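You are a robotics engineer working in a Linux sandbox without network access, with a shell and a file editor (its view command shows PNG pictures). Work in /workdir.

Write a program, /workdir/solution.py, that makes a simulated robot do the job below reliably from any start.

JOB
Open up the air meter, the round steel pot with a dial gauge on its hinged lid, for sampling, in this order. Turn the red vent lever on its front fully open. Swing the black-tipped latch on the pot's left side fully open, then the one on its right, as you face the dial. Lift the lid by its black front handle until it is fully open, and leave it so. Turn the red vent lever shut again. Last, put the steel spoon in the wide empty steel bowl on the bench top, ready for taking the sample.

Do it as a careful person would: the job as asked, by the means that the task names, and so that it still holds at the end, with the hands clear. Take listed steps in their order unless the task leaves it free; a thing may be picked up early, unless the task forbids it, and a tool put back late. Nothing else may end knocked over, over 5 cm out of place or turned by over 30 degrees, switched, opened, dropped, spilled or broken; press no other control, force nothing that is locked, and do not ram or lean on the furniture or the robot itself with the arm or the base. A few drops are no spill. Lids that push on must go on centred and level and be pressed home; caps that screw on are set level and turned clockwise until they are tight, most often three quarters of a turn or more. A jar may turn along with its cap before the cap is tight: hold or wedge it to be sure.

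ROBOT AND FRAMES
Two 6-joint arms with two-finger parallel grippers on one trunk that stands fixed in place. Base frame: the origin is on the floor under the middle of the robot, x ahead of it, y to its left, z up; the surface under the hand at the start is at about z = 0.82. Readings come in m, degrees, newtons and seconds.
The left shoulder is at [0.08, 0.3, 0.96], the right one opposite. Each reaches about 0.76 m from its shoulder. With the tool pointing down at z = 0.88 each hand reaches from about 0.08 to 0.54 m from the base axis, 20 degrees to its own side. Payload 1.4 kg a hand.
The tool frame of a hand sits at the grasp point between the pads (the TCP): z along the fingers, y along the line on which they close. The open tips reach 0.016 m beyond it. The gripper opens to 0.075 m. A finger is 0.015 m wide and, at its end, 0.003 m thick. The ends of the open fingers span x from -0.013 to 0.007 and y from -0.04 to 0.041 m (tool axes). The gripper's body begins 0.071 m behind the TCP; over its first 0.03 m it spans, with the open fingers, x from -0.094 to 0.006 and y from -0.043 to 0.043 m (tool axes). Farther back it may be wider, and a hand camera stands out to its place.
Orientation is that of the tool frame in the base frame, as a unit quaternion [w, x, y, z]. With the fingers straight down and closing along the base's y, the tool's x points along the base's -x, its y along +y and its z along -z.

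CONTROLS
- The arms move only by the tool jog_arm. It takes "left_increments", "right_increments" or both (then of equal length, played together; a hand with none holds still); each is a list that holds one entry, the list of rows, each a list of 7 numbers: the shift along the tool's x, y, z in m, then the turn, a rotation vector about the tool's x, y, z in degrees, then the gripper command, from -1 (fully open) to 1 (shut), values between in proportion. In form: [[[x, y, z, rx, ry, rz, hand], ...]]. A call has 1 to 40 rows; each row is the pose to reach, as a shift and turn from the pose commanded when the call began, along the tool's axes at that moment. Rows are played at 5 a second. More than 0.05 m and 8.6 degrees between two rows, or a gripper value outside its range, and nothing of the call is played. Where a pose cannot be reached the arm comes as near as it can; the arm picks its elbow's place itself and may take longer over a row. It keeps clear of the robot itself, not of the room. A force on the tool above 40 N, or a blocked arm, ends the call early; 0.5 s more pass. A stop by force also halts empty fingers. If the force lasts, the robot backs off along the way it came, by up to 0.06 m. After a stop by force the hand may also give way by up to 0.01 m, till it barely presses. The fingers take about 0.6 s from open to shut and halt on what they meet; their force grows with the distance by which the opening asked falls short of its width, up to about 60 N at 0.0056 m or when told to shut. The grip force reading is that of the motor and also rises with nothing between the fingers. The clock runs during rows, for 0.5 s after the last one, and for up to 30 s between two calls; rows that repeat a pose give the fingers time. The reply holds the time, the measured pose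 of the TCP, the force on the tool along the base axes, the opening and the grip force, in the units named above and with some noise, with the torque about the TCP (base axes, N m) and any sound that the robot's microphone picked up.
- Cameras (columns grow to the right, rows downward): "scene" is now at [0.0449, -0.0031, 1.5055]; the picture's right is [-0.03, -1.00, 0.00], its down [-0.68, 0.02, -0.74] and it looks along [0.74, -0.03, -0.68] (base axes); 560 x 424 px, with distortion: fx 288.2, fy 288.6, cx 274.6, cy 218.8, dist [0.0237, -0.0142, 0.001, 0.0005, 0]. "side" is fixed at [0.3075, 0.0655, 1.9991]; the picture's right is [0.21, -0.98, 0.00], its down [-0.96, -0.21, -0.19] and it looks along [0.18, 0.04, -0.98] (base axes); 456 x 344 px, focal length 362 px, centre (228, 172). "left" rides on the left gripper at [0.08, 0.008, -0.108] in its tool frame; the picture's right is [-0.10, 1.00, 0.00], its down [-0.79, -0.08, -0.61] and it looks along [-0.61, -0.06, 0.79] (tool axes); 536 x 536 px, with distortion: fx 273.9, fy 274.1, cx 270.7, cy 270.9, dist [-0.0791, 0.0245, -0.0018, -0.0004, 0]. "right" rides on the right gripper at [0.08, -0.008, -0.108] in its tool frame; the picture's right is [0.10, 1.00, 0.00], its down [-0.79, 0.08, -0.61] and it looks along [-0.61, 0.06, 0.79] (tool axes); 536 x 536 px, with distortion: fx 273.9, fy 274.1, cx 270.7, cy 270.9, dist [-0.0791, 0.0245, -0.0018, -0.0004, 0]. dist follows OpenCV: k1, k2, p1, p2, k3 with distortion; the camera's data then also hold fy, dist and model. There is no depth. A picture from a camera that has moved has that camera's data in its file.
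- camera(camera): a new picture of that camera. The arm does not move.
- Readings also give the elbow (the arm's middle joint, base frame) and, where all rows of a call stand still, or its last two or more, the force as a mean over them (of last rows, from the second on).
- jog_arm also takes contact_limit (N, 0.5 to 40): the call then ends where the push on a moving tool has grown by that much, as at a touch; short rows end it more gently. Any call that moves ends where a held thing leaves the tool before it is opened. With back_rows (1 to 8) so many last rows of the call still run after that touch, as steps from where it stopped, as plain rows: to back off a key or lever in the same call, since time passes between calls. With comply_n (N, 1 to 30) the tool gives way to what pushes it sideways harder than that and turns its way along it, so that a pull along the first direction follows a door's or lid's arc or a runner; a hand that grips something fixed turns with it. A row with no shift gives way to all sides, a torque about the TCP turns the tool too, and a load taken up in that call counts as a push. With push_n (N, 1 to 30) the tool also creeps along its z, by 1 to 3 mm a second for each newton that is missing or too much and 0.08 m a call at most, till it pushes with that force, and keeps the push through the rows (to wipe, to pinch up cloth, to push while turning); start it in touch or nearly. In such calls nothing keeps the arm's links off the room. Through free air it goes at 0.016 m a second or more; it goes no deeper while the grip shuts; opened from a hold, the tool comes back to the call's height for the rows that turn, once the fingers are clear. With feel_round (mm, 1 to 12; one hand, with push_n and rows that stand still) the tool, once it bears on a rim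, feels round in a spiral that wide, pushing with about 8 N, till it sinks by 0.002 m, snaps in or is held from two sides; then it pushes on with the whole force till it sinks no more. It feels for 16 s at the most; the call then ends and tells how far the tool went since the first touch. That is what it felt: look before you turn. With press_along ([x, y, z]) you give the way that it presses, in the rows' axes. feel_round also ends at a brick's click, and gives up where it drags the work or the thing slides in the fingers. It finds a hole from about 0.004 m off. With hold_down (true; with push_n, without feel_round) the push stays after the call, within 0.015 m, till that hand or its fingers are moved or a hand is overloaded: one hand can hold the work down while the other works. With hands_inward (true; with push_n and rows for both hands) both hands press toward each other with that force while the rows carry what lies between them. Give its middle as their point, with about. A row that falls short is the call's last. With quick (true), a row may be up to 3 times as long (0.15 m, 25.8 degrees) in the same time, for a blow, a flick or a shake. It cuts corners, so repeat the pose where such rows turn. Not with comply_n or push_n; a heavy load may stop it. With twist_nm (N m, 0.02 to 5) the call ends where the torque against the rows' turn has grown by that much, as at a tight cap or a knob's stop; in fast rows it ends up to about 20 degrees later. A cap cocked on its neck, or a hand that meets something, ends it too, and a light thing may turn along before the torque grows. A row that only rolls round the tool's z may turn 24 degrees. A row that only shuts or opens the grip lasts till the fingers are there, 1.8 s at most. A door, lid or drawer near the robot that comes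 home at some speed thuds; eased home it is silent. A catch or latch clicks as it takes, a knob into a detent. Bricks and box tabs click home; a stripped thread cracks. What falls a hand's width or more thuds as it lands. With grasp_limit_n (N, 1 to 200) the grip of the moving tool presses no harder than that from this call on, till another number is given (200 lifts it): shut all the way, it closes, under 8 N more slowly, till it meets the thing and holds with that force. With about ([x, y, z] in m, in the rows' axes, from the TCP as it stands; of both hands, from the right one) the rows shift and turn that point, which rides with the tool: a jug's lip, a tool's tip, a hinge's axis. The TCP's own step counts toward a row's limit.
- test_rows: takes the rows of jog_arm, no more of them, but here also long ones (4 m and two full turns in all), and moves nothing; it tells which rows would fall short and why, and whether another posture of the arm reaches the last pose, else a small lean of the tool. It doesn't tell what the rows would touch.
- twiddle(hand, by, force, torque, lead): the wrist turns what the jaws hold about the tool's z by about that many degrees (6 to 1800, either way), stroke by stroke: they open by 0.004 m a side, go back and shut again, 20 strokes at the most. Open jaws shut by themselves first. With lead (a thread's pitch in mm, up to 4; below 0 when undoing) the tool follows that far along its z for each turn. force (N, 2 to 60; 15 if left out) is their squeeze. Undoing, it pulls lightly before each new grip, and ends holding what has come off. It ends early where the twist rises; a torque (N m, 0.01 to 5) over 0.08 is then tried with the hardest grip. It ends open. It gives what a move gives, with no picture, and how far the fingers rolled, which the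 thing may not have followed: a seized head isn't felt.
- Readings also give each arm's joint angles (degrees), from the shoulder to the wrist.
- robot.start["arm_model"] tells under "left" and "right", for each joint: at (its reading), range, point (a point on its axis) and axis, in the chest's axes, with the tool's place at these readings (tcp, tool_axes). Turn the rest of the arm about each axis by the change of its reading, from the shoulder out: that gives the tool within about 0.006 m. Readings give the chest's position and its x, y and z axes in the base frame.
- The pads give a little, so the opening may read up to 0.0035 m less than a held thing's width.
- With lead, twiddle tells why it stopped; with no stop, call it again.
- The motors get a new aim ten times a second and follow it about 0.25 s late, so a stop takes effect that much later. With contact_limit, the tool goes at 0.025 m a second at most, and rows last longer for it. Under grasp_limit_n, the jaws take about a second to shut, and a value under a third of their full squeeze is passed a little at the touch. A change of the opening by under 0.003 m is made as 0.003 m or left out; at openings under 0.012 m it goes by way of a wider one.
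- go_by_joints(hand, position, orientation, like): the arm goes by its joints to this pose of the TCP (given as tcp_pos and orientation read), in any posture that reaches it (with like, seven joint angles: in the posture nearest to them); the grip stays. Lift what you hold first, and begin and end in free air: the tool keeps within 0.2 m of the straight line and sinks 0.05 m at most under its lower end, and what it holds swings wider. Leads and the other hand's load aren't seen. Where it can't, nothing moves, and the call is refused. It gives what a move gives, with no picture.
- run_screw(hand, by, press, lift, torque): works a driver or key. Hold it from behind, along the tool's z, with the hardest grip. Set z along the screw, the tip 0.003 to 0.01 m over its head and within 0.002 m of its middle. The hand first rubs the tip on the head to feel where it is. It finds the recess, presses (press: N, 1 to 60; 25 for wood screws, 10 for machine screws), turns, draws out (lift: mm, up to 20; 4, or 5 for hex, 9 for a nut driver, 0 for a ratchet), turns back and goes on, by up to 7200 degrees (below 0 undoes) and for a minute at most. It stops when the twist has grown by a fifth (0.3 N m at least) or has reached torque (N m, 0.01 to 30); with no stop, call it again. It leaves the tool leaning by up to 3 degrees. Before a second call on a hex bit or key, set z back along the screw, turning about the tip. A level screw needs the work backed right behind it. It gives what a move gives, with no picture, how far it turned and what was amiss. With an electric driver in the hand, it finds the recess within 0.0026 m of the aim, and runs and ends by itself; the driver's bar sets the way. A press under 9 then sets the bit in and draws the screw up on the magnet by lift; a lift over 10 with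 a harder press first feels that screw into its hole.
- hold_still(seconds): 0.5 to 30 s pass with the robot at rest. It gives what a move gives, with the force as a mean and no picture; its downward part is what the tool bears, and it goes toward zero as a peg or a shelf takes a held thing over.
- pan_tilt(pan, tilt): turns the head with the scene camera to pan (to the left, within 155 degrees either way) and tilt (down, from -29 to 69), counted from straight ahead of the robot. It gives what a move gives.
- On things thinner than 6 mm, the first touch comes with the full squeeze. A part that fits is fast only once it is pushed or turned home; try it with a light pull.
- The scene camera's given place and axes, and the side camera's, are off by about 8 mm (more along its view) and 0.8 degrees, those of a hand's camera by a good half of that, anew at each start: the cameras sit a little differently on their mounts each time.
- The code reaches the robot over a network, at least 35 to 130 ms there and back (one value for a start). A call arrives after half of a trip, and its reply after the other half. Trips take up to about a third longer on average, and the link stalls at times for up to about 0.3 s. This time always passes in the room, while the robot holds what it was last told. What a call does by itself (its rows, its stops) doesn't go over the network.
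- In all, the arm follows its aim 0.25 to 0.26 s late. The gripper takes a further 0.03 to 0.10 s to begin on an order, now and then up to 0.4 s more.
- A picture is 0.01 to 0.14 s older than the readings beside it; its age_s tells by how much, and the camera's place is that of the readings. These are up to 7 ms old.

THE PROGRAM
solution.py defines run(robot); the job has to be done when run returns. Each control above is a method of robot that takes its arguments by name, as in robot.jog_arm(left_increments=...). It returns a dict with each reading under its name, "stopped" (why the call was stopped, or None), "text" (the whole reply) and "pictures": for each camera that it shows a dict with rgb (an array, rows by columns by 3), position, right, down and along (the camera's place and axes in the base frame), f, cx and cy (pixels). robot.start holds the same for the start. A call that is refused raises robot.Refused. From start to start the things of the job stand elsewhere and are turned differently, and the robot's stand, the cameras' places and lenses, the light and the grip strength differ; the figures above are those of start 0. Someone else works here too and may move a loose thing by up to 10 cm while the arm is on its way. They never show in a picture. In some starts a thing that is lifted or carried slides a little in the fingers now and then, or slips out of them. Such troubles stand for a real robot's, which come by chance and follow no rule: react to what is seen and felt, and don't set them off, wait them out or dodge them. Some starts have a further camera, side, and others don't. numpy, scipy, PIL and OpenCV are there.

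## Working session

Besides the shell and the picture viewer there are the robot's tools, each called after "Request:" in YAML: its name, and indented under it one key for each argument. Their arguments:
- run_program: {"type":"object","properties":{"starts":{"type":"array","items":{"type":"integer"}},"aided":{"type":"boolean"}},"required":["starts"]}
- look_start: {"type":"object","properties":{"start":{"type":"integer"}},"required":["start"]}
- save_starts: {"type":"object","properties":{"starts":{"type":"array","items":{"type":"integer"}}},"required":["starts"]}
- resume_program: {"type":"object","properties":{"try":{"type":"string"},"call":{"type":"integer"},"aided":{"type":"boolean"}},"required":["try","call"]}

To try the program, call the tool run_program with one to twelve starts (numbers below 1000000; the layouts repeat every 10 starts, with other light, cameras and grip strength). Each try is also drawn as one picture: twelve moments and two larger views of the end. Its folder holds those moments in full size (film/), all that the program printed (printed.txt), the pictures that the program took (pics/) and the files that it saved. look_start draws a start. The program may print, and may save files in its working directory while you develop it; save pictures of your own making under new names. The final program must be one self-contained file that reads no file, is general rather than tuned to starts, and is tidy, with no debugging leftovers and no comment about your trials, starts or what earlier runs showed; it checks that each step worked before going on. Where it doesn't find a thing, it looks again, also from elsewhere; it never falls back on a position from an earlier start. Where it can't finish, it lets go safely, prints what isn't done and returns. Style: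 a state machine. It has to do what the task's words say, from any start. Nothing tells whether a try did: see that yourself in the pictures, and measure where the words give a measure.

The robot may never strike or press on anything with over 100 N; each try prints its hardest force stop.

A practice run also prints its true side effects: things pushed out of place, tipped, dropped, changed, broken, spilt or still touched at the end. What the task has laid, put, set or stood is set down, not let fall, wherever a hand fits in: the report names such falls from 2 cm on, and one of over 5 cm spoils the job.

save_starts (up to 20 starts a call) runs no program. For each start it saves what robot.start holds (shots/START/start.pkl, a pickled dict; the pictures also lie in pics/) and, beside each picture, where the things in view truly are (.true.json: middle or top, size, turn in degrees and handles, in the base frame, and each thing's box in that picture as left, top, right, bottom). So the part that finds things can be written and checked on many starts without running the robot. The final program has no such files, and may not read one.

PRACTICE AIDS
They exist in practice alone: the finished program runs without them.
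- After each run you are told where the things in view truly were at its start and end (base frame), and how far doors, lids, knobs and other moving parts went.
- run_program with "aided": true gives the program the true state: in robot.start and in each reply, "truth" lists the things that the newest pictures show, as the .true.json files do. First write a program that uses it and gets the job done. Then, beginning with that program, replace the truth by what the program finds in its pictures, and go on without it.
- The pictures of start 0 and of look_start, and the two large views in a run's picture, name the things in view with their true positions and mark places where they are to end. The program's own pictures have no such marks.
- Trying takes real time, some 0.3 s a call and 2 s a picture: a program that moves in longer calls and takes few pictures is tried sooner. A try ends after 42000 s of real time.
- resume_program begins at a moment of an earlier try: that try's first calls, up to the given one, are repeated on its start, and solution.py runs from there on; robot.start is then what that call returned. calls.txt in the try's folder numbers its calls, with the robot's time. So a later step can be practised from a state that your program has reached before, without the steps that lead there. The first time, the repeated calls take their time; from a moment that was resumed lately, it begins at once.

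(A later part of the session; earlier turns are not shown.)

```bash
cd /workdir && cat src/a_geometry.py src/b_solids.py src/c_things.py src/d_kinematics.py
```

```text
"""Open the air meter for sampling, then lay the spoon in the steel bowl.

Places are given in the bench frame: its origin lies on the bench top under the middle of the pot,
x points away from a person who faces the dial, y to that person's left, z up. Poses are 4 x 4
matrices, lengths are in metres and angles in degrees.
"""
import itertools
from collections import Counter, namedtuple

import cv2
import numpy as np
from numpy.linalg import inv, norm
from scipy.spatial.transform import Rotation

X, Y, Z = range(3)


class Setback(Exception):
    """A step did not work, and may be tried again."""


# ---------------------------------------------------------------- geometry

def unit(v):
    v = np.asarray(v, float)
    return v / np.maximum(norm(v, axis=-1, keepdims=True), 1e-12)


def pose(position=(0, 0, 0), axes=np.eye(3)):
    matrix = np.eye(4)
    matrix[:3, :3], matrix[:3, 3] = axes, position
    return matrix


def shift(x=0.0, y=0.0, z=0.0):
    """Translation; arrays give a stack of poses."""
    offset = np.stack(np.broadcast_arrays(x, y, z), -1)
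    matrix = np.tile(np.eye(4), offset.shape[:-1] + (1, 1))
    matrix[..., :3, 3] = offset
    return matrix


def spin(axis, angle):
    """Rotation about a coordinate axis; an array gives a stack of poses."""
    angle = np.radians(angle)
    i, j = (axis + 1) % 3, (axis + 2) % 3
    matrix = np.tile(np.eye(4), np.shape(angle) + (1, 1))
    matrix[..., i, i] = matrix[..., j, j] = np.cos(angle)
    matrix[..., j, i] = np.sin(angle)
    matrix[..., i, j] = -np.sin(angle)
    return matrix


def from_twist(twist):
    """Pose from a shift and a rotation vector."""
    return pose(twist[:3], Rotation.from_rotvec(twist[3:], degrees=True).as_matrix())


def to_twist(matrix):
    turn = Rotation.from_matrix(matrix[..., :3, :3]).as_rotvec(degrees=True)
    return np.concatenate([matrix[..., :3, 3], turn], -1)


def apply(matrix, points):
    """Points (n x 3) moved by a pose, or by each of a stack of poses."""
    points = np.asarray(points, float)
    if matrix.ndim == 2:
        return points @ matrix[:3, :3].T + matrix[:3, 3]
    return points @ np.swapaxes(matrix[..., :3, :3], -1, -2) + matrix[..., None, :3, 3]


def aim(yaw, pitch, roll=0.0):
    """Tool attitude: fingers toward yaw and pitched down; at roll 0 the camera hangs below."""
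    return spin(Z, yaw) @ spin(Y, 90 + np.asarray(pitch)) @ spin(Z, roll)


def line(start, end, step, turn_step=5.0):
    """Evenly spaced poses that lead from start (left out) to end."""
    twist = to_twist(inv(start) @ end)
    count = int(max(norm(twist[:3]) / step, norm(twist[3:]) / turn_step)) + 1
    return np.array([start @ from_twist(twist * (k + 1) / count) for k in range(count)])


def grid(*ranges):
    """All combinations of the given values, as one flat array for each range."""
    return [values.ravel() for values in np.meshgrid(*ranges, indexing="ij")]


# ---------------------------------------------------------------- solids
# Solids serve both to keep the arms clear and to find things by their outlines. An outline is an
# array with one row for each sample: point, tangent, outward direction, shade, weight.

POINT, TANGENT, OUTWARD, SHADE, WEIGHT = slice(0, 3), slice(3, 6), slice(6, 9), 9, 10
ANY, DARK, BRIGHT, RED, GREEN = range(5)


def outline_rows(points, tangent, outward, shade, weight):
    rows = np.zeros((len(points), 11))
    rows[:, POINT], rows[:, TANGENT], rows[:, OUTWARD] = points, tangent, outward
    rows[:, SHADE], rows[:, WEIGHT] = shade, weight
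    return rows[rows[:, WEIGHT] > 0]


def straight_edge(start, end, count, outward, shade, weight):
    points = np.linspace(start, end, count + 2)[1:-1]
    return outline_rows(points, unit(end - start), outward, shade, weight)


class Box:
    def __init__(self, corner, opposite, frame=np.eye(4), shade=ANY, weight=0.0):
        self.frame = frame @ pose(np.add(corner, opposite) / 2)
        self.half = np.abs(np.subtract(opposite, corner)) / 2
        self.shade, self.weight = shade, weight

    def distance(self, points):
        beyond = np.abs((points - self.frame[:3, 3]) @ self.frame[:3, :3]) - self.half
        return norm(np.maximum(beyond, 0), axis=-1) + np.minimum(beyond.max(-1), 0)

    def corners(self):
        return apply(self.frame, self.half * list(itertools.product((-1, 1), repeat=3)))

    def outline(self, eye):
        eye, axes = apply(inv(self.frame), eye), self.frame[:3, :3].T
        for i, a, b in itertools.product(range(3), (-1, 1), (-1, 1)):
            j, k = (i + 1) % 3, (i + 2) % 3
            if (a * eye[j] > self.half[j]) != (b * eye[k] > self.half[k]):
                middle = self.frame[:3, 3] + a * self.half[j] * axes[j] + b * self.half[k] * axes[k]
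                reach = self.half[i] * axes[i]
                count = int(np.clip(self.half[i] / 0.0022, 2, 14))
                yield straight_edge(middle - reach, middle + reach, count,
                                    a * axes[j] + b * axes[k], self.shade, self.weight)


class Cone:
    """A cylinder or cut cone. samples: counts for the first rim, each side and the second rim."""

    def __init__(self, start, end, radii, frame=np.eye(4), shade=ANY, weight=0.0, samples=(0, 0, 0)):
        self.ends = apply(frame, [start, end])
        self.radii = np.broadcast_to(radii, 2)
        self.length = norm(self.ends[1] - self.ends[0])
        self.axis = unit(self.ends[1] - self.ends[0])
        self.slope = (self.radii[1] - self.radii[0]) / self.length
        self.shade, self.weight, self.samples = shade, weight, samples

    def _beyond(self, points):
        """How far points lie outside the side wall, and their height along the axis."""
        offset = points - self.ends[0]
        height = offset @ self.axis
        radius = np.sqrt(np.maximum((offset ** 2).sum(-1) - height ** 2, 0))
        wall = np.interp(height, (0, self.length), self.radii)
        return (radius - wall) / np.hypot(1, self.slope), height

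    def distance(self, points):
        side, height = self._beyond(points)
        end = np.abs(height - self.length / 2) - self.length / 2
        return np.hypot(np.maximum(side, 0), np.maximum(end, 0)) + np.minimum(np.maximum(side, end), 0)

    def corners(self):
        across = unit(np.cross(self.axis, (1, 2, 3)))
        ring = Rotation.from_rotvec(np.outer(range(0, 360, 15), self.axis), degrees=True).apply(across)
        return np.vstack([end + radius * ring for end, radius in zip(self.ends, self.radii)])

    def outline(self, eye):
        height = (eye - self.ends[0]) @ self.axis
        toward = eye - self.ends[0] - height * self.axis
        plane = np.array([unit(toward), np.cross(self.axis, unit(toward))])
        grazing = (self.radii[0] + self.slope * height) / max(norm(toward), 1e-6)
        for side in (-1, 1) if abs(grazing) < 1 else ():
            outward = np.array([grazing, side * np.sqrt(1 - grazing ** 2)]) @ plane
            start, end = self.ends + self.radii[:, None] * outward
            yield straight_edge(start, end, self.samples[1], outward, self.shade, self.weight)
        for end, face_seen in enumerate((height < 0, height > self.length)):
            angles = np.linspace(0, 2 * np.pi, self.samples[2 * end], endpoint=False)
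            radial = np.c_[np.cos(angles), np.sin(angles)] @ plane
            side_seen = np.cos(angles) > grazing
            shown = side_seen | face_seen if self.shade == ANY else side_seen != face_seen
            yield outline_rows(self.ends[end] + self.radii[end] * radial, np.cross(self.axis, radial),
                               radial + (2 * end - 1) * self.axis, self.shade, self.weight * shown)


class Cup(Cone):
    """A thin-walled cone that is open at its second end."""

    def distance(self, points):
        side, height = self._beyond(points)
        return np.hypot(side, np.maximum(height - self.length, 0)) - 0.001

    def reveals(self, points, eye):
        """Whether points inside the cup are seen through its opening."""
        rise = np.maximum((self.ends[1] - points) @ self.axis, 0) / ((eye - points) @ self.axis)
        passing = points + rise[..., None] * (eye - points)
        return (rise == 0) | (norm(passing - self.ends[1], axis=-1) < self.radii[1] - 0.004)

    def outline(self, eye):
        *sides, _, rim = super().outline(eye)
        foot = list(super().outline(self.ends[0] - self.axis + 0.001))[0]
        from_outside = self._beyond(foot[:, POINT] + 0.002 * unit(eye - foot[:, POINT]))[0] > 0.0002
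        return [*sides, foot[from_outside | self.reveals(foot[:, POINT], eye)], rim]


class Drawing:
    """Strokes (start, end, samples) without a body; seen from the eye, their shade lies to the left."""

    def __init__(self, strokes, shade):
        self.strokes, self.shade = strokes, shade

    def distance(self, points):
        return np.ones(points.shape[:-1])

    def corners(self):
        return np.array([start for start, _, _ in self.strokes])

    def outline(self, eye):
        for start, end, count in self.strokes:
            outward = unit(np.cross(start - eye, end - start))
            yield straight_edge(start, end, count, outward, self.shade, 1.0)


def distance(solids, points):
    return np.min([solid.distance(points) for solid in solids], axis=0)


def visible_outline(solids, eye, others=()):
    """The samples of the solids' outlines that neither they nor the others hide from the eye."""
    rows = np.vstack([part for solid in solids for part in solid.outline(eye)])
    to_eye = eye - rows[:, POINT]
    along = np.minimum(np.cumsum(np.geomspace(0.003, 0.02, 26))[:, None], norm(to_eye, axis=1))
    probes = rows[:, POINT] + along[..., None] * unit(to_eye)
    return rows[distance([*solids, *others], probes).min(0) > -0.0003]


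# ---------------------------------------------------------------- the things of the job

Hinge = namedtuple("Hinge", "pivot axis sense travel")
HINGES = {
    "vent lever": Hinge((0, 0, 0.135), X, 1, 90),
    "left latch": Hinge((0, 0.118, 0.13), X, -1, 60),
    "right latch": Hinge((0, -0.118, 0.13), X, 1, 60),
    "lid": Hinge((0.133, 0, 0.235), Y, 1, 80),
}
LATCH_SIDES = {"left latch": 1, "right latch": -1}
BUTTON = np.array([-0.04, 0.065, 0.277])
HANDLE_X, HANDLE_Z = -0.158, 0.233
BENCH_HEIGHT, BENCH_FRONT = 0.82, -0.18
BOWL_FOOT, BOWL_RIM, BOWL_FLOOR, BOWL_HEIGHT = 0.067, 0.0875, 0.006, 0.081
# The spoon as it lies, from the handle's end to the head's tip: x, half its width, its height.
SPOON = np.array([(-94.5, 3, 3), (-90, 5.5, 3), (-75, 6.2, 3), (-50, 5.8, 5), (-26, 4, 8.5), (0, 2.3, 13),
                  (24, 2.3, 16.5), (33, 2.5, 14), (39, 13, 13), (48, 18, 13), (60, 19.5, 13), (75, 17, 13),
                  (88, 10.5, 13), (94.5, 2, 13)]) / 1000
SPOON_NECK = 0.033


def swing(part, angle):
    """How a hinged part is moved from its shut place at this angle."""
    hinge = HINGES[part]
    return pose(hinge.pivot) @ spin(hinge.axis, hinge.sense * np.asarray(angle)) @ inv(pose(hinge.pivot))


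def grip_solids(part, angle):
    """The piece of a hinged part that a hand takes."""
    frame = swing(part, angle)
    if part == "vent lever":
        return [Box((-0.147, -0.0073, 0.132), (-0.141, 0.0073, 0.2105), frame, RED, 1.5)]
    if part in LATCH_SIDES:
        side = LATCH_SIDES[part]
        return [Box((-0.007, side * 0.1365, 0.217), (0.007, side * 0.158, 0.239), frame, DARK, 1.5)]
    bar = Cone((HANDLE_X, -0.032, HANDLE_Z), (HANDLE_X, 0.032, HANDLE_Z), 0.006, frame, DARK, 1, (0, 12, 0))
    return [bar] + [Cone((-0.15, y, HANDLE_Z), (-0.12, y, HANDLE_Z), 0.006, frame, DARK, 1, (0, 6, 0))
                    for y in (-0.04, 0.04)]


def body_solids(part, angle):
    """The rest of a hinged part."""
    frame = swing(part, angle)
    if part == "vent lever":
        return [Cone((-0.14, 0, 0.135), (-0.11, 0, 0.135), 0.011)]
    if part in LATCH_SIDES:
        side = LATCH_SIDES[part]
        return [Box((-0.011, side * 0.129, 0.126), (0.011, side * 0.135, 0.247), frame, ANY, 0.7),
                Box((-0.011, side * 0.115, 0.247), (0.011, side * 0.135, 0.252), frame)]
    return [
        Cone((0, 0, 0.221), (0, 0, 0.2455), 0.1245, frame, ANY, 0.5, (0, 3, 64)),  # rim
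        Cone((0, 0, 0.245), (0, 0, 0.275), (0.11, 0.04), frame),  # dome
        Cone((0, 0, 0.275), (0, 0, 0.371), 0.04, frame, ANY, 0.5, (0, 6, 20)),  # air chamber
        Cone((-0.055, 0, 0.345), (-0.035, 0, 0.345), 0.0453, frame, ANY, 0.7, (32, 2, 0)),  # gauge
        Cone(BUTTON - (0, 0, 0.004), BUTTON + (0, 0, 0.002), 0.0103, frame, GREEN, 1.5, (14, 2, 14)),
        Cone((0.04, -0.06, 0.26), (0.04, -0.06, 0.385), 0.022, frame),  # pump
        Cone((0.04, -0.06, 0.365), (-0.06, -0.06, 0.418), 0.007, frame),  # pump lever
        Cone((-0.06, -0.06, 0.418), (-0.15, -0.06, 0.466), 0.012, frame, DARK, 1, (10, 8, 10)),
    ]


def pot_solids():
    arc = np.linspace(-0.732, 0.732, 15)
    rim = np.c_[-0.1105 * np.cos(arc), 0.1105 * np.sin(arc), np.zeros(15)]
    label = np.vstack([rim + (0, 0, 0.111), rim[::-1] + (0, 0, 0.041)])
    strokes = [(a, b, 1 if a[Z] == b[Z] else 6) for a, b in zip(label, np.roll(label, -1, axis=0))]
    return [Cone((0, 0, 0), (0, 0, 0.012), 0.1245, weight=0.5, samples=(48, 1, 48)),
            Cone((0, 0, 0.012), (0, 0, 0.2105), 0.1095, weight=0.5, samples=(0, 16, 0)),
            Cone((0, 0, 0.2105), (0, 0, 0.221), 0.1245, weight=0.5, samples=(64, 1, 0)),
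            Drawing(strokes, BRIGHT)]


def meter_solids(angles, taken=None):
    """The whole meter with its parts at these angles, but for the grip of the part that is taken."""
    solids = pot_solids()
    for part, angle in angles.items():
        solids += body_solids(part, angle) + (grip_solids(part, angle) if part != taken else [])
    return solids


def bowl_solid(centre):
    return Cup((0, 0, BOWL_FLOOR / 2), (0, 0, BOWL_HEIGHT), (BOWL_FOOT, BOWL_RIM), pose(centre), ANY, 1, (48, 4, 60))


def spoon_drawing():
    corners = np.vstack([SPOON, SPOON[::-1] * (1, -1, 1)])
    return Drawing([(a, b, int(norm(a - b) / 0.005) + 1) for a, b in zip(corners, np.roll(corners, -1, axis=0))], ANY)


def spoon_spheres(frame):
    x = np.linspace(-0.09, 0.082, 12)
    half_width, height = (np.interp(x, SPOON[:, X], SPOON[:, column]) for column in (Y, Z))
    return np.c_[apply(frame, np.c_[x, 0 * x, height]), np.maximum(half_width, 0.005)]


BENCH = Box((BENCH_FRONT, -2, -0.25), (0.65, 0.4, 0))
LOOSE_THINGS = Box((BENCH_FRONT - 0.02, -2, 0), (0.65, 0.4, BOWL_HEIGHT + 0.005))  # wherever they may be
HAMMER_STAND = [Cone((0, -0.65, 0), (0, -0.65, 0.045), 0.122),
                Box((-0.012, -0.8, 0), (0.012, -0.563, 0.7)),
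                Box((-0.12, -0.75, 0.38), (0.06, -0.55, 0.7))]


# ---------------------------------------------------------------- arm model
# A posture holds six angles: base yaw, shoulder, elbow, wrist pitch, wrist yaw and roll.

ARM_BASES = {"left": (0.06, 0.3, 0.96), "right": (0.06, -0.3, 0.96)}
SHOULDER, UPPER_ARM, FOREARM, WRIST = 0.02, 0.264, (0.245, 0.06), 0.074
WRIST_TO_TOOL = shift(0.044, 0, 0.1663)
LOWEST = np.array([-148, -75, 32, -88, -84, -118])
HIGHEST = np.array([148, 118, 175, 88, 84, 118])
STRETCH = np.array([0, 0, 6, 0, 0, 0])  # how much straighter than planned the elbow may be sent
LEAST_BEND = np.radians(17)  # the force readings of a straighter arm mean nothing
STIFFNESS = np.array([80, 80, 80, 20, 12, 10])  # N m per radian
WIDEST = 0.075
ROBOT_BODY = [Box((-0.12, -0.42, 0.8), (0.17, 0.42, 0.895))]
ROBOT_BODY += [Cone((0, 0, -0.07), (0, 0, 0.04), 0.06, pose(base)) for base in ARM_BASES.values()]


def link_frames(hand, postures):
    """Poses of the upper arm, the forearm, the wrist and the tool in the robot's base frame."""
    yaw, shoulder, elbow, pitch, wag, roll = np.moveaxis(postures, -1, 0)
    upper = pose(ARM_BASES[hand]) @ spin(Z, yaw) @ shift(SHOULDER) @ spin(Y, shoulder)
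    fore = upper @ shift(z=UPPER_ARM) @ spin(Y, elbow - 90)
    wrist = fore @ shift(FOREARM[0], 0, FOREARM[1]) @ spin(Y, pitch)
    return upper, fore, wrist, wrist @ shift(WRIST) @ aim(wag, 0, roll) @ WRIST_TO_TOOL


def forward(hand, postures):
    return link_frames(hand, postures)[-1]


def inverse(hand, tools):
    """Postures for tool poses in the base frame; for one out of reach the elbow passes its end."""
    centre = (tools @ inv(WRIST_TO_TOOL))[..., :3, 3] - ARM_BASES[hand]
    yaw = np.degrees(np.arctan2(centre[..., Y], centre[..., X]))
    local = spin(Z, -yaw) @ tools
    wag = np.degrees(np.arcsin(np.clip(local[..., Y, Z], -1, 1)))
    dip = np.arctan2(-local[..., Z, Z], local[..., X, Z])
    rolled = np.swapaxes(spin(Y, np.degrees(dip)) @ aim(wag, 0), -1, -2) @ local
    roll = np.degrees(np.arctan2(rolled[..., Y, X], rolled[..., X, X]))
    out = norm(centre[..., :2], axis=-1) - SHOULDER - WRIST * np.cos(dip)
    up = centre[..., Z] + WRIST * np.sin(dip)
    fore = norm(FOREARM)
    cosine = (out ** 2 + up ** 2 - UPPER_ARM ** 2 - fore ** 2) / (2 * UPPER_ARM * fore)
    bend = np.arccos(np.clip(cosine, -1, np.cos(LEAST_BEND)))
    shoulder = np.arctan2(out, up) - np.arctan2(fore * np.sin(bend), UPPER_ARM + fore * np.cos(bend))
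    elbow = bend + np.arctan2(FOREARM[1], FOREARM[0])
    pitches = np.degrees([shoulder, elbow, dip - shoulder - elbow + np.pi / 2])
    return np.stack([yaw, *pitches, wag, roll], -1)


def slack(postures):
    """The least angle that is left to any joint's end."""
    return np.minimum(postures - LOWEST, HIGHEST - postures).min(-1)


def windup(hand, postures, forces):
    """How far the soft joints must be sent beyond these postures for the tool to exert these forces."""
    places = forward(hand, postures[:, None] + np.degrees(1e-4) * np.eye(7, 6))[..., :3, 3]
    levers = (places[:, :6] - places[:, 6:]) / 1e-4
    return np.degrees((levers * forces[:, None]).sum(-1) / STIFFNESS)


# Spheres (x, y, z, radius) that cover each link, in the frames of link_frames, and one finger (x, z, radius).
LINK_SPHERES = [
    [(0, 0, 0.2, 0.04), (0, 0, UPPER_ARM, 0.055)],
    [(0.05, 0, 0.05, 0.05)] + [(x, 0, 0.06, 0.036) for x in (0.1, 0.145, 0.19)],
    [(0, 0, 0, 0.046), (0.04, 0, 0.03, 0.04), (WRIST, 0, 0, 0.04), (WRIST, 0, 0.035, 0.038)],
    [(x, y, -0.082, 0.017) for x in (-0.008, -0.044, -0.08) for y in (-0.033, 0, 0.033)]
    + [(-0.044, 0, -0.12, 0.035), (0.082, 0, -0.118, 0.024)] + [(x, 0, -0.122, 0.01) for x in (0.005, 0.025, 0.045)],
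]
FINGER = ([(0.003, 0.013, 0.003), (-0.008, 0.011, 0.003), (0.003, 0, 0.003), (-0.016, 0, 0.003)]
          + [(x, -0.013, 0.004) for x in (0.002, -0.012, -0.026)]
          + [(x, -0.032, 0.008) for x in (-0.002, -0.016, -0.03, -0.044)]
          + [(x, -0.056, 0.013) for x in (-0.006, -0.033, -0.06, -0.086)])


def finger_spheres(gap):
    return np.array([(x, side * (gap / 2 + r - 0.001), z, r) for x, z, r in FINGER for side in (-1, 1)])


def arm_spheres(hand, postures, on_tool):
    """Centres and radii, in the base frame, of the arm's spheres and of further ones on its tool."""
    links = [np.array(link) for link in LINK_SPHERES[:-1]] + [np.vstack([LINK_SPHERES[-1], *on_tool])]
    centres = [apply(frame, link[:, :3]) for frame, link in zip(link_frames(hand, postures), links)]
    return np.concatenate(centres, -2), np.concatenate([link[:, 3] for link in links])


def room_around(spheres, frames, solids):
    """The least distance to the solids of spheres that ride on each of these frames."""
    return (distance(solids, apply(frames, spheres[:, :3])) - spheres[:, 3]).min(-1)
```

```bash
cd /workdir && cat src/g_control.py src/h_plans.py
```

```text
# ---------------------------------------------------------------- what the robot knows

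class Calibration:
    """Kalman filter for the bench's place (x, y, z, yaw) and the error in each joint's reading."""

    JOINTS = {"left": slice(4, 10), "right": slice(10, 16)}
    FIRST_SPREAD = [0.015, 0.015, 0.003, 1.0] + 2 * [0.6, 0.6, 0.6, 2.0, 2.0, 2.0]
    JOINT_DRIFT = np.array([0.25, 0.25, 0.25, 0.7, 0.7, 0.7])

    def __init__(self):
        self.state = np.zeros(16)
        self.covariance = np.diag(self.FIRST_SPREAD) ** 2

    def bench(self, nudge=0.0):
        x, y, z, yaw = (self.state + nudge)[:4]
        return shift(x, y, z) @ spin(Z, yaw)

    def errors(self, hand, nudge=0.0):
        return (self.state + nudge)[self.JOINTS[hand]]

    def tool(self, hand, reading, nudge=0.0):
        """Where on the bench the tool truly is when it is read at this pose."""
        return inv(self.bench(nudge)) @ forward(hand, inverse(hand, reading) + self.errors(hand, nudge))

    def update(self, hand, reading, mount, fit):
        """Take in a sight of the meter from a hand's camera."""
        joints = self.JOINTS[hand]
        self.covariance[joints, joints] += np.diag(self.JOINT_DRIFT ** 2)
        unsight = self.tool(hand, reading) @ inv(mount)
        slopes = np.array([to_twist(mount @ inv(self.tool(hand, reading, nudge)) @ unsight) / 1e-5
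                           for nudge in 1e-5 * np.eye(16)]).T
        gain = self.covariance @ slopes.T @ inv(slopes @ self.covariance @ slopes.T + inv(fit.information))
        self.state += gain @ to_twist(fit.sight @ unsight)
        self.covariance -= gain @ slopes @ self.covariance


class World:
    """The robot with its latest readings, and where the things around it are."""

    def __init__(self, robot):
        self.robot = robot
        self.readings = robot.start
        self.calibration = Calibration()
        self.angles = {part: 0.0 for part in HINGES}
        self.bowl = self.spoon = None
        self.arms = {hand: Arm(self, hand) for hand in ARM_BASES}

    def solids(self, *further):
        return [*meter_solids(self.angles), *HAMMER_STAND, *further]

    def solids_and_bowl(self):
        return self.solids(bowl_solid(self.bowl))

    def scene_view(self):
        view = View(self.robot.camera(camera="scene")["pictures"]["scene"])
        for arm in self.arms.values():
            centres, radii = arm.spheres()
            view.hide_spheres(apply(inv(view.pose), centres), radii + 0.008)
        return view

    def face(self, point):
        """Turn the head toward a point on the bench."""
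        x, y, z = apply(self.calibration.bench(), point) - (0, 0, self.robot.start["pictures"]["scene"]["position"][Z])
        self.robot.pan_tilt(pan=float(np.degrees(np.arctan2(y, x))),
                            tilt=float(min(np.degrees(np.arctan2(-z, np.hypot(x, y))), 65)))

    def survey(self, point):
        """A picture of the head's camera, turned toward a point, and the bench's sight in it."""
        self.face(point)
        view = self.scene_view()
        guess = inv(view.pose) @ self.calibration.bench()
        fit, _ = refind_meter(view, self.angles, "lid", guess, (0.012, 1.0))
        return view, fit.sight if fit.score > GOOD_FIT else guess

    def note_bowl(self, view, sight):
        """Note where a picture shows the bowl. False if it doesn't."""
        place, score = search_bowl(view, sight, self.solids())
        if score > BOWL_SEEN:
            self.bowl = place[:3, 3]
        return score > BOWL_SEEN

    def note_spoon(self, view, sight):
        """Note where a picture shows the spoon on the bench. False if it doesn't."""
        place, score = search_spoon(view, sight, [*meter_solids(self.angles), HAMMER_STAND[0], bowl_solid(self.bowl)])
        if score > SPOON_SEEN:
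            self.spoon = place
        return score > SPOON_SEEN


# ---------------------------------------------------------------- moving an arm

FOLDED = np.array([0, -35, 125, 50, 0, 0])
TRAVEL_MARGINS = (0.035, 0.02)
JOINT_COST = np.array([1, 1, 0.7, 0.5, 0.4, 0.25])


def connect(start, goal, is_clear):
    """Corners of a clear path between two postures, from random trees grown at both ends; or None."""
    if is_clear(start, goal):
        return [start, goal]
    random, trees = np.random.default_rng(0), ([[start]], [[goal]])
    for side in 250 * (0, 1):
        lure = (goal, start)[side] if random.random() < 0.5 else np.r_[(start, goal)[side][0], FOLDED[1:]]
        lure = np.clip(lure + random.normal(0, 16, 6) / JOINT_COST, LOWEST + 4, HIGHEST - 4)
        branch = min(trees[side], key=lambda path: norm((path[-1] - lure) * JOINT_COST))
        corner = branch[-1] + (lure - branch[-1]) * random.uniform(0.1, 0.6)
        if is_clear(branch[-1], corner):
            trees[side].append(branch + [corner])
            other = min(trees[1 - side], key=lambda path: norm((path[-1] - corner) * JOINT_COST))
            if is_clear(corner, other[-1]):
                corners = branch + [corner] + other[::-1]
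                return tighten(corners[::-1] if side else corners, is_clear)
    return None


def tighten(corners, is_clear):
    """Shorten a path by dropping its corners or drawing them in."""
    for share in (0.5, 0.5, 0.3, 0.3, 0.15):
        for k in range(len(corners) - 2, 0, -1):
            before, corner, after = corners[k - 1:k + 2]
            drawn_in = corner + share * ((before + after) / 2 - corner)
            if is_clear(before, after):
                del corners[k]
            elif is_clear(before, drawn_in) and is_clear(drawn_in, after):
                corners[k] = drawn_in
    return corners


class Arm:
    """One arm. Its methods take true poses on the bench; only `command` is in the readings' terms."""

    def __init__(self, world, hand):
        self.world, self.robot, self.hand = world, world.robot, hand
        self.command = self.reading()
        self.command_exact = False
        self.trim = np.zeros(3)
        self.opening = WIDEST
        self.load = []
        self.way_out = []
        self.given_mount = inv(View(self.robot.start["pictures"][hand]).pose) @ self.reading()
        self.mount = Fit(self.given_mount, 0.0, None)
        self.calibrated = False

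    def read(self, name):
        return self.world.readings[f"{self.hand}_{name}"]

    def reading(self):
        return pose(self.read("tcp_pos"), Rotation.from_quat(np.roll(self.read("orientation"), -1)).as_matrix())

    def tool(self):
        return self.world.calibration.tool(self.hand, self.reading())

    def target(self):
        """The pose that the tool has last been sent to."""
        return self.world.calibration.tool(self.hand, pose(-self.trim) @ self.command)

    def postures(self, tools):
        return inverse(self.hand, self.world.calibration.bench() @ tools)

    def slack(self, postures):
        return slack(postures - self.world.calibration.errors(self.hand))

    def spheres(self):
        return arm_spheres(self.hand, inverse(self.hand, self.reading()), [finger_spheres(self.read("finger_gap"))])

    def clearance(self, postures, solids, on_tool=()):
        """The least distance of the arm, and of these spheres on its tool, to the solids and the robot."""
        centres, radii = arm_spheres(self.hand, postures, on_tool)
        others, other_radii = next(arm for arm in self.world.arms.values() if arm is not self).spheres()
        room = np.minimum(distance(solids, apply(inv(self.world.calibration.bench()), centres)),
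                          distance(ROBOT_BODY, centres))
        for other, radius in zip(others[other_radii > 0.012], other_radii[other_radii > 0.012]):
            room = np.minimum(room, norm(centres - other, axis=-1) - max(radius, 0.06))
        return (room - radii).min(-1)

    def play(self, commands, **options):
        """Send poses in the readings' terms. False if the robot stopped on the way."""
        grip = float(np.clip(1 - 2 * self.opening / WIDEST, -1, 1))
        rows = [self.command]
        for command in commands:
            rows.extend(line(rows[-1], command, 0.045, 8.0))
        for first in range(1, len(rows), 40):
            batch = np.array(rows[first:first + 40])
            increments = [twist + [grip] for twist in to_twist(inv(self.command) @ batch).tolist()]
            self.world.readings = self.robot.jog_arm(**{f"{self.hand}_increments": [increments]}, **options)
            self.command = batch[-1]
            if self.world.readings["stopped"]:
                self.command, self.command_exact, self.trim = self.reading(), False, np.zeros(3)
                return False
        return True

    def pin_command(self):
        """In free air, make sure that the robot's commanded pose is the one on record here."""
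        yaw, shoulder, elbow, pitch, wag, roll = inverse(self.hand, self.command).tolist()
        side = -1 if self.hand == "left" else 1
        try:
            self.world.readings = self.robot.go_by_joints(
                hand=self.hand, position=self.command[:3, 3].tolist(),
                orientation=np.roll(Rotation.from_matrix(self.command[:3, :3]).as_quat(), 1).tolist(),
                like=[side * yaw, shoulder, 0.0, elbow, pitch, 90 - side * wag, side * roll])
            self.command_exact = not self.world.readings["stopped"]
        except self.robot.Refused:
            self.command_exact = False

    def pass_postures(self, postures, **options):
        postures = postures - self.world.calibration.errors(self.hand)
        return self.play(pose(self.trim) @ forward(self.hand, np.clip(postures, LOWEST - STRETCH, HIGHEST)), **options)

    def follow(self, tools, forces=np.zeros((1, 3)), **options):
        """Pass through these poses while pushing with these forces."""
        postures = self.postures(np.asarray(tools))
        forces = forces @ self.world.calibration.bench()[:3, :3].T
        return self.pass_postures(postures + windup(self.hand, postures, forces), **options)

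    def glide(self, goal, step=0.012):
        """A short straight move on which nothing should be met."""
        if not self.follow(line(self.target(), goal, step)):
            raise Setback(f"the {self.hand} hand was stopped: {self.world.readings['stopped']}")

    def settle(self, tolerance=0.0025):
        """Trim the command until the soft arm has truly come to its target."""
        for _ in range(3):
            miss = self.command[:3, 3] - self.trim - self.reading()[:3, 3]
            if norm(miss) < tolerance or norm(self.trim + miss) > 0.016:
                break
            self.trim = self.trim + miss
            self.play([pose(miss) @ self.command])

    def relax(self):
        """Take the strain off whatever is held, by commanding the pose that the tool has."""
        self.trim = np.zeros(3)
        self.play(line(self.command, self.reading(), 0.008, 3.0))

    def open_to(self, opening):
        if opening != self.opening:
            self.opening = opening
            self.play([self.command] * 2)

    def grasp(self, force):
        """Shut the fingers, and tell the gap at which they halt."""
        self.opening = 0.0
        self.play([self.command] * 3, grasp_limit_n=force)
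        return self.read("finger_gap")

    def withdraw(self):
        """Go back to free air by the way that was noted on leaving it."""
        while self.way_out:
            self.glide(self.way_out[0])
            del self.way_out[0]

    def joint_line(self, start, end):
        """Postures from start (left out) to end, one row's travel apart."""
        tools = forward(self.hand, np.linspace(start, end, 11))
        steps = to_twist(inv(tools[:-1]) @ tools[1:])
        count = max(norm(steps[:, :3], axis=1).max() / 0.003, norm(steps[:, 3:], axis=1).max() / 0.7,
                    np.abs(end - start).max() / 8)
        return np.linspace(start, end, int(count) + 2)[1:]

    def route(self, goal, margin):
        """Postures that lead to the goal and, but near their ends, keep this far from everything known."""
        solids, on_tool = self.world.solids(BENCH, LOOSE_THINGS), [finger_spheres(self.opening), *self.load]
        ends = np.array([self.postures(self.target()), goal])
        end_places = forward(self.hand, ends)[:, :3, 3]
        end_room = self.clearance(ends, solids, on_tool) - 0.003

        def is_clear(a, b):
            path = self.joint_line(a, b)
            away = norm(forward(self.hand, path)[:, None, :3, 3] - end_places, axis=-1)
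            needed = np.minimum((end_room + 0.15 * away).min(1), margin)
            return (self.clearance(path, solids, on_tool) >= needed).all()

        corners = connect(*ends, is_clear)
        return corners and np.vstack([self.joint_line(a, b) for a, b in zip(corners, corners[1:])])

    def sweep(self, postures):
        """Go through free air; after a bump, back off the way the arm came."""
        if not self.command_exact:
            self.pin_command()
        self.trim = np.zeros(3)
        if not self.pass_postures(np.vstack([postures, postures[-1]])):
            reason = self.world.readings["stopped"]
            reached = norm(postures - self.postures(self.tool()), axis=1).argmin()
            self.pass_postures(postures[max(reached - 3, 0):max(reached, 1)][::-1])
            raise Setback(f"the {self.hand} arm was stopped on its way: {reason}")

    def travel(self, goal):
        """Go to a posture by a clear route."""
        for margin in TRAVEL_MARGINS:
            postures = self.route(goal, margin)
            if postures is not None:
                return self.sweep(postures)
        raise Setback(f"the {self.hand} arm has no clear way")

    def fold_up(self):
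        """Draw the hand up and in from where it hangs at first, before anything has been seen."""
        start = inverse(self.hand, self.command)
        self.sweep(self.joint_line(start, np.r_[start[0], FOLDED[1:]]))

    def view(self):
        """A picture of the hand's camera, and the bench's sight in it by the present calibration."""
        view = View(self.robot.camera(camera=self.hand)["pictures"][self.hand])
        if self.mount.score < 0.8 and self.read("finger_gap") > WIDEST - 0.001:
            self.mount = best_fit([self.mount, fit_fingers(view, self.hand, self.given_mount)])
        hide_gripper(view, self.mount.sight, self.read("finger_gap"))
        return view, self.mount.sight @ inv(self.tool())

    def look_at(self, part):
        """Calibrate the arm on the meter and note this part's angle. False if the meter isn't seen well."""
        view, guess = self.view()
        spread = (0.005, 1.5) if self.calibrated else (0.012, 4.0)
        fit, angle = refind_meter(view, self.world.angles, part, guess, spread)
        if min(fit.score, self.mount.score) < GOOD_FIT:
            return False
        self.world.calibration.update(self.hand, self.reading(), self.mount.sight, fit)
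        self.world.angles[part], self.calibrated = float(angle), True
        return True


# ---------------------------------------------------------------- ways to work a hinged part
# Each of these functions gives the tool's poses (a row for each way, a column for each of the
# part's angles) and how awkward each way is.

def lever_ways(part, angles):
    """Hold the lever by its edges, below the lid's handle."""
    yaw, pitch = grid(range(-25, 26, 5), range(-15, 11, 5))
    grips = shift(-0.146, 0, 0.178) @ aim(yaw, pitch)
    return swing(part, angles) @ grips[:, None], (yaw / 30) ** 2 + (pitch / 30) ** 2


def shut_latch_ways(part, angles):
    """Pinch the black tip from above and below, while no finger fits behind the latch."""
    side = LATCH_SIDES[part]
    pitch, yaw, roll = grid(range(0, 61, 5), range(-5, 46, 5), (-90, 90))
    grips = shift(0, side * 0.1495, 0.228) @ spin(Y, pitch) @ aim(-side * yaw, 0, roll) @ shift(0.005, 0, -0.004)
    return swing(part, angles) @ grips[:, None], np.minimum(pitch / 20, 0.2 + ((pitch - 30) / 35) ** 2)


def loose_latch_ways(part, angles):
    """Hold the latch's end with one finger behind it and one on the black tip."""
    side = LATCH_SIDES[part]
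    pitch, yaw = grid(range(0, 61, 5), range(-15, 16, 5))
    grips = shift(0, side * 0.138, 0.233) @ spin(Y, pitch) @ aim(yaw, 0) @ shift(0.004, 0, -0.002)
    return swing(part, angles) @ grips[:, None], (yaw / 15) ** 2 + ((pitch - 25) / 60) ** 2


def lid_ways(part, angles):
    """Hold the handle's round bar from above and below; it rolls between the pads as the lid rises."""
    yaw, shut_pitch, open_pitch, roll = grid(range(-30, 31, 10), (0, 10), range(-30, 11, 5), (-90, 90))
    pitch = shut_pitch[:, None] + np.outer(open_pitch - shut_pitch, angles / HINGES[part].travel)
    bar = swing(part, angles) @ shift(HANDLE_X, 0, HANDLE_Z) @ spin(Y, pitch - angles)
    return bar @ aim(yaw, 0, roll)[:, None] @ shift(0.005, 0, -0.004), (yaw / 30) ** 2 + (shut_pitch - open_pitch) / 100


# opening: of the fingers as they come; widths: at which they may halt; stride: degrees in one move;
# give: how many degrees the hand may seem to go on after the part has come to its stop.
Handling = namedtuple("Handling", "ways opening widths squeeze stride give")
LEVER = Handling(lever_ways, 0.04, (0.008, 0.021), 60, 18, 7)
SHUT_LATCH = Handling(shut_latch_ways, 0.05, (0.015, 0.032), 60, 10, 7)
LOOSE_LATCH = Handling(loose_latch_ways, 0.066, (0.022, 0.054), 30, 12, 7)
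LID = Handling(lid_ways, 0.034, (0.006, 0.017), 30, 5, 3.5)
HARDEST_PULL = 32
STAND_OFF = shift(z=-0.05)


class Way(namedtuple("Way", "arm part handling number")):
    """One way for an arm to hold a hinged part."""

    def tools(self, angles):
        return self.handling.ways(self.part, np.asarray(angles, float))[0][self.number]

    def tool(self, angle):
        return self.tools([angle])[0]

    def lead(self, start, goal):
        """Draw the held part along its arc, pulling harder while it lags. Gives the angle that is felt."""
        travel, stride = HINGES[self.part].travel, self.handling.stride
        sense = 1 if goal > 0 else -1
        overrun = self.handling.give if goal in (0, travel) else 0
        hold = inv(self.tool(start)) @ self.arm.tool()
        scale = np.arange(-10, travel + 10, 0.25)
        asked, felt, pull = start, start, 0.0
        for _ in range(50):
            ahead = felt + sense * min(stride, max(sense * (goal - felt), 0) + 0.35 * stride)
            harder = pull + 3 * (sense * (asked - felt) / stride - 0.1)
            angles, pulls = np.linspace((asked, pull), (ahead, harder), 4)[1:].T
            tools = self.tools(angles) @ hold
            along = unit((self.tools(angles + 0.1 * sense) @ hold - tools)[:, :3, 3])
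            unhindered = self.arm.follow(tools, pulls[:, None] * along)
            before, asked, pull = felt, ahead, harder
            felt = scale[norm((self.tools(scale) @ hold - self.arm.tool())[:, :3, 3], axis=1).argmin()]
            print(f"      asked {asked:.1f} felt {felt:.1f} pull {pull:.1f} off {to_twist(inv(self.tool(felt) @ hold) @ self.arm.tool()) * (1000, 1000, 1000, 1, 1, 1) // 1}")  # DEBUG
            at_stop = overrun and sense * (goal - felt) < 0.3 * stride and sense * (felt - before) < 0.08 * stride
            slipped = self.arm.read("finger_gap") < self.handling.widths[0]
            if at_stop or sense * (felt - goal) > overrun or slipped or pull > HARDEST_PULL or not unhindered:
                break
        return float(np.clip(felt, 0, travel))


def choose_way(world, part, handling, goal, arms):
    """The way with the most room, in the joints and around the arm, to move a part to the goal angle."""
    angles = np.linspace(world.angles[part], goal, 6)[[0, 0, 1, 2, 3, 4, 5, 5]]
    gaps = [WIDEST, handling.opening] + 5 * [handling.widths[1]] + [WIDEST]
    scenes = [[*meter_solids({**world.angles, part: angle}, part), *HAMMER_STAND, LOOSE_THINGS] for angle in angles]
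    tools, awkward = handling.ways(part, angles)
    tools[:, [0, -1]] = tools[:, [0, -1]] @ STAND_OFF
    best_merit, best = -np.inf, None
    for arm in arms:
        postures = arm.postures(tools)
        spare = arm.slack(postures).min(1)
        usable = np.flatnonzero(spare > 0)
        if not len(usable):
            continue
        by_fingers = np.min([room_around(finger_spheres(gap), tools[usable, k], scenes[k])
                             for k, gap in enumerate(gaps)], axis=0)
        by_arm = np.min([arm.clearance(postures[usable, k], scene) for k, scene in enumerate(scenes)], axis=0)
        merit = (np.minimum(spare[usable] / 18, 1) + np.minimum(by_fingers / 0.006, 1) + np.minimum(by_arm / 0.025, 1.2)
                 - awkward[usable] - np.abs(postures[usable, :, 4]).max(1) / 150)
        merit[(by_fingers < 0.001) | (by_arm < 0.006)] = -np.inf
        if merit.max() > best_merit:
            best_merit, best = merit.max(), Way(arm, part, handling, usable[merit.argmax()])
    if best is None:
        raise Setback(f"no arm can work the {part}")
    return best
```

```bash
cd /workdir && cat runs/011_start2/printed.txt | tail -20; cat dev/show.sh; dev/show.sh runs/011_start2 | cut -c1-220
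```

```text
#!/bin/bash
# joins the lead lines; usage: show.sh run from to
awk '/^      asked/{printf " |%s", substr($0,7); next}{printf "\n%s", $0}' /workdir/runs/$1*/trace.txt | sed -e 's/ t[0-9.]* / /; s/\. / /g; s/  */ /g; s/\.\]/]/g' | awk -v a=${2:-0} -v b=${3:-9999} '/^#/{n=substr($1,2)+0} n>=a&&n<=b'awk: fatal: cannot open file `/workdir/runs/runs/011_start2*/trace.txt' for reading: No such file or directory
```

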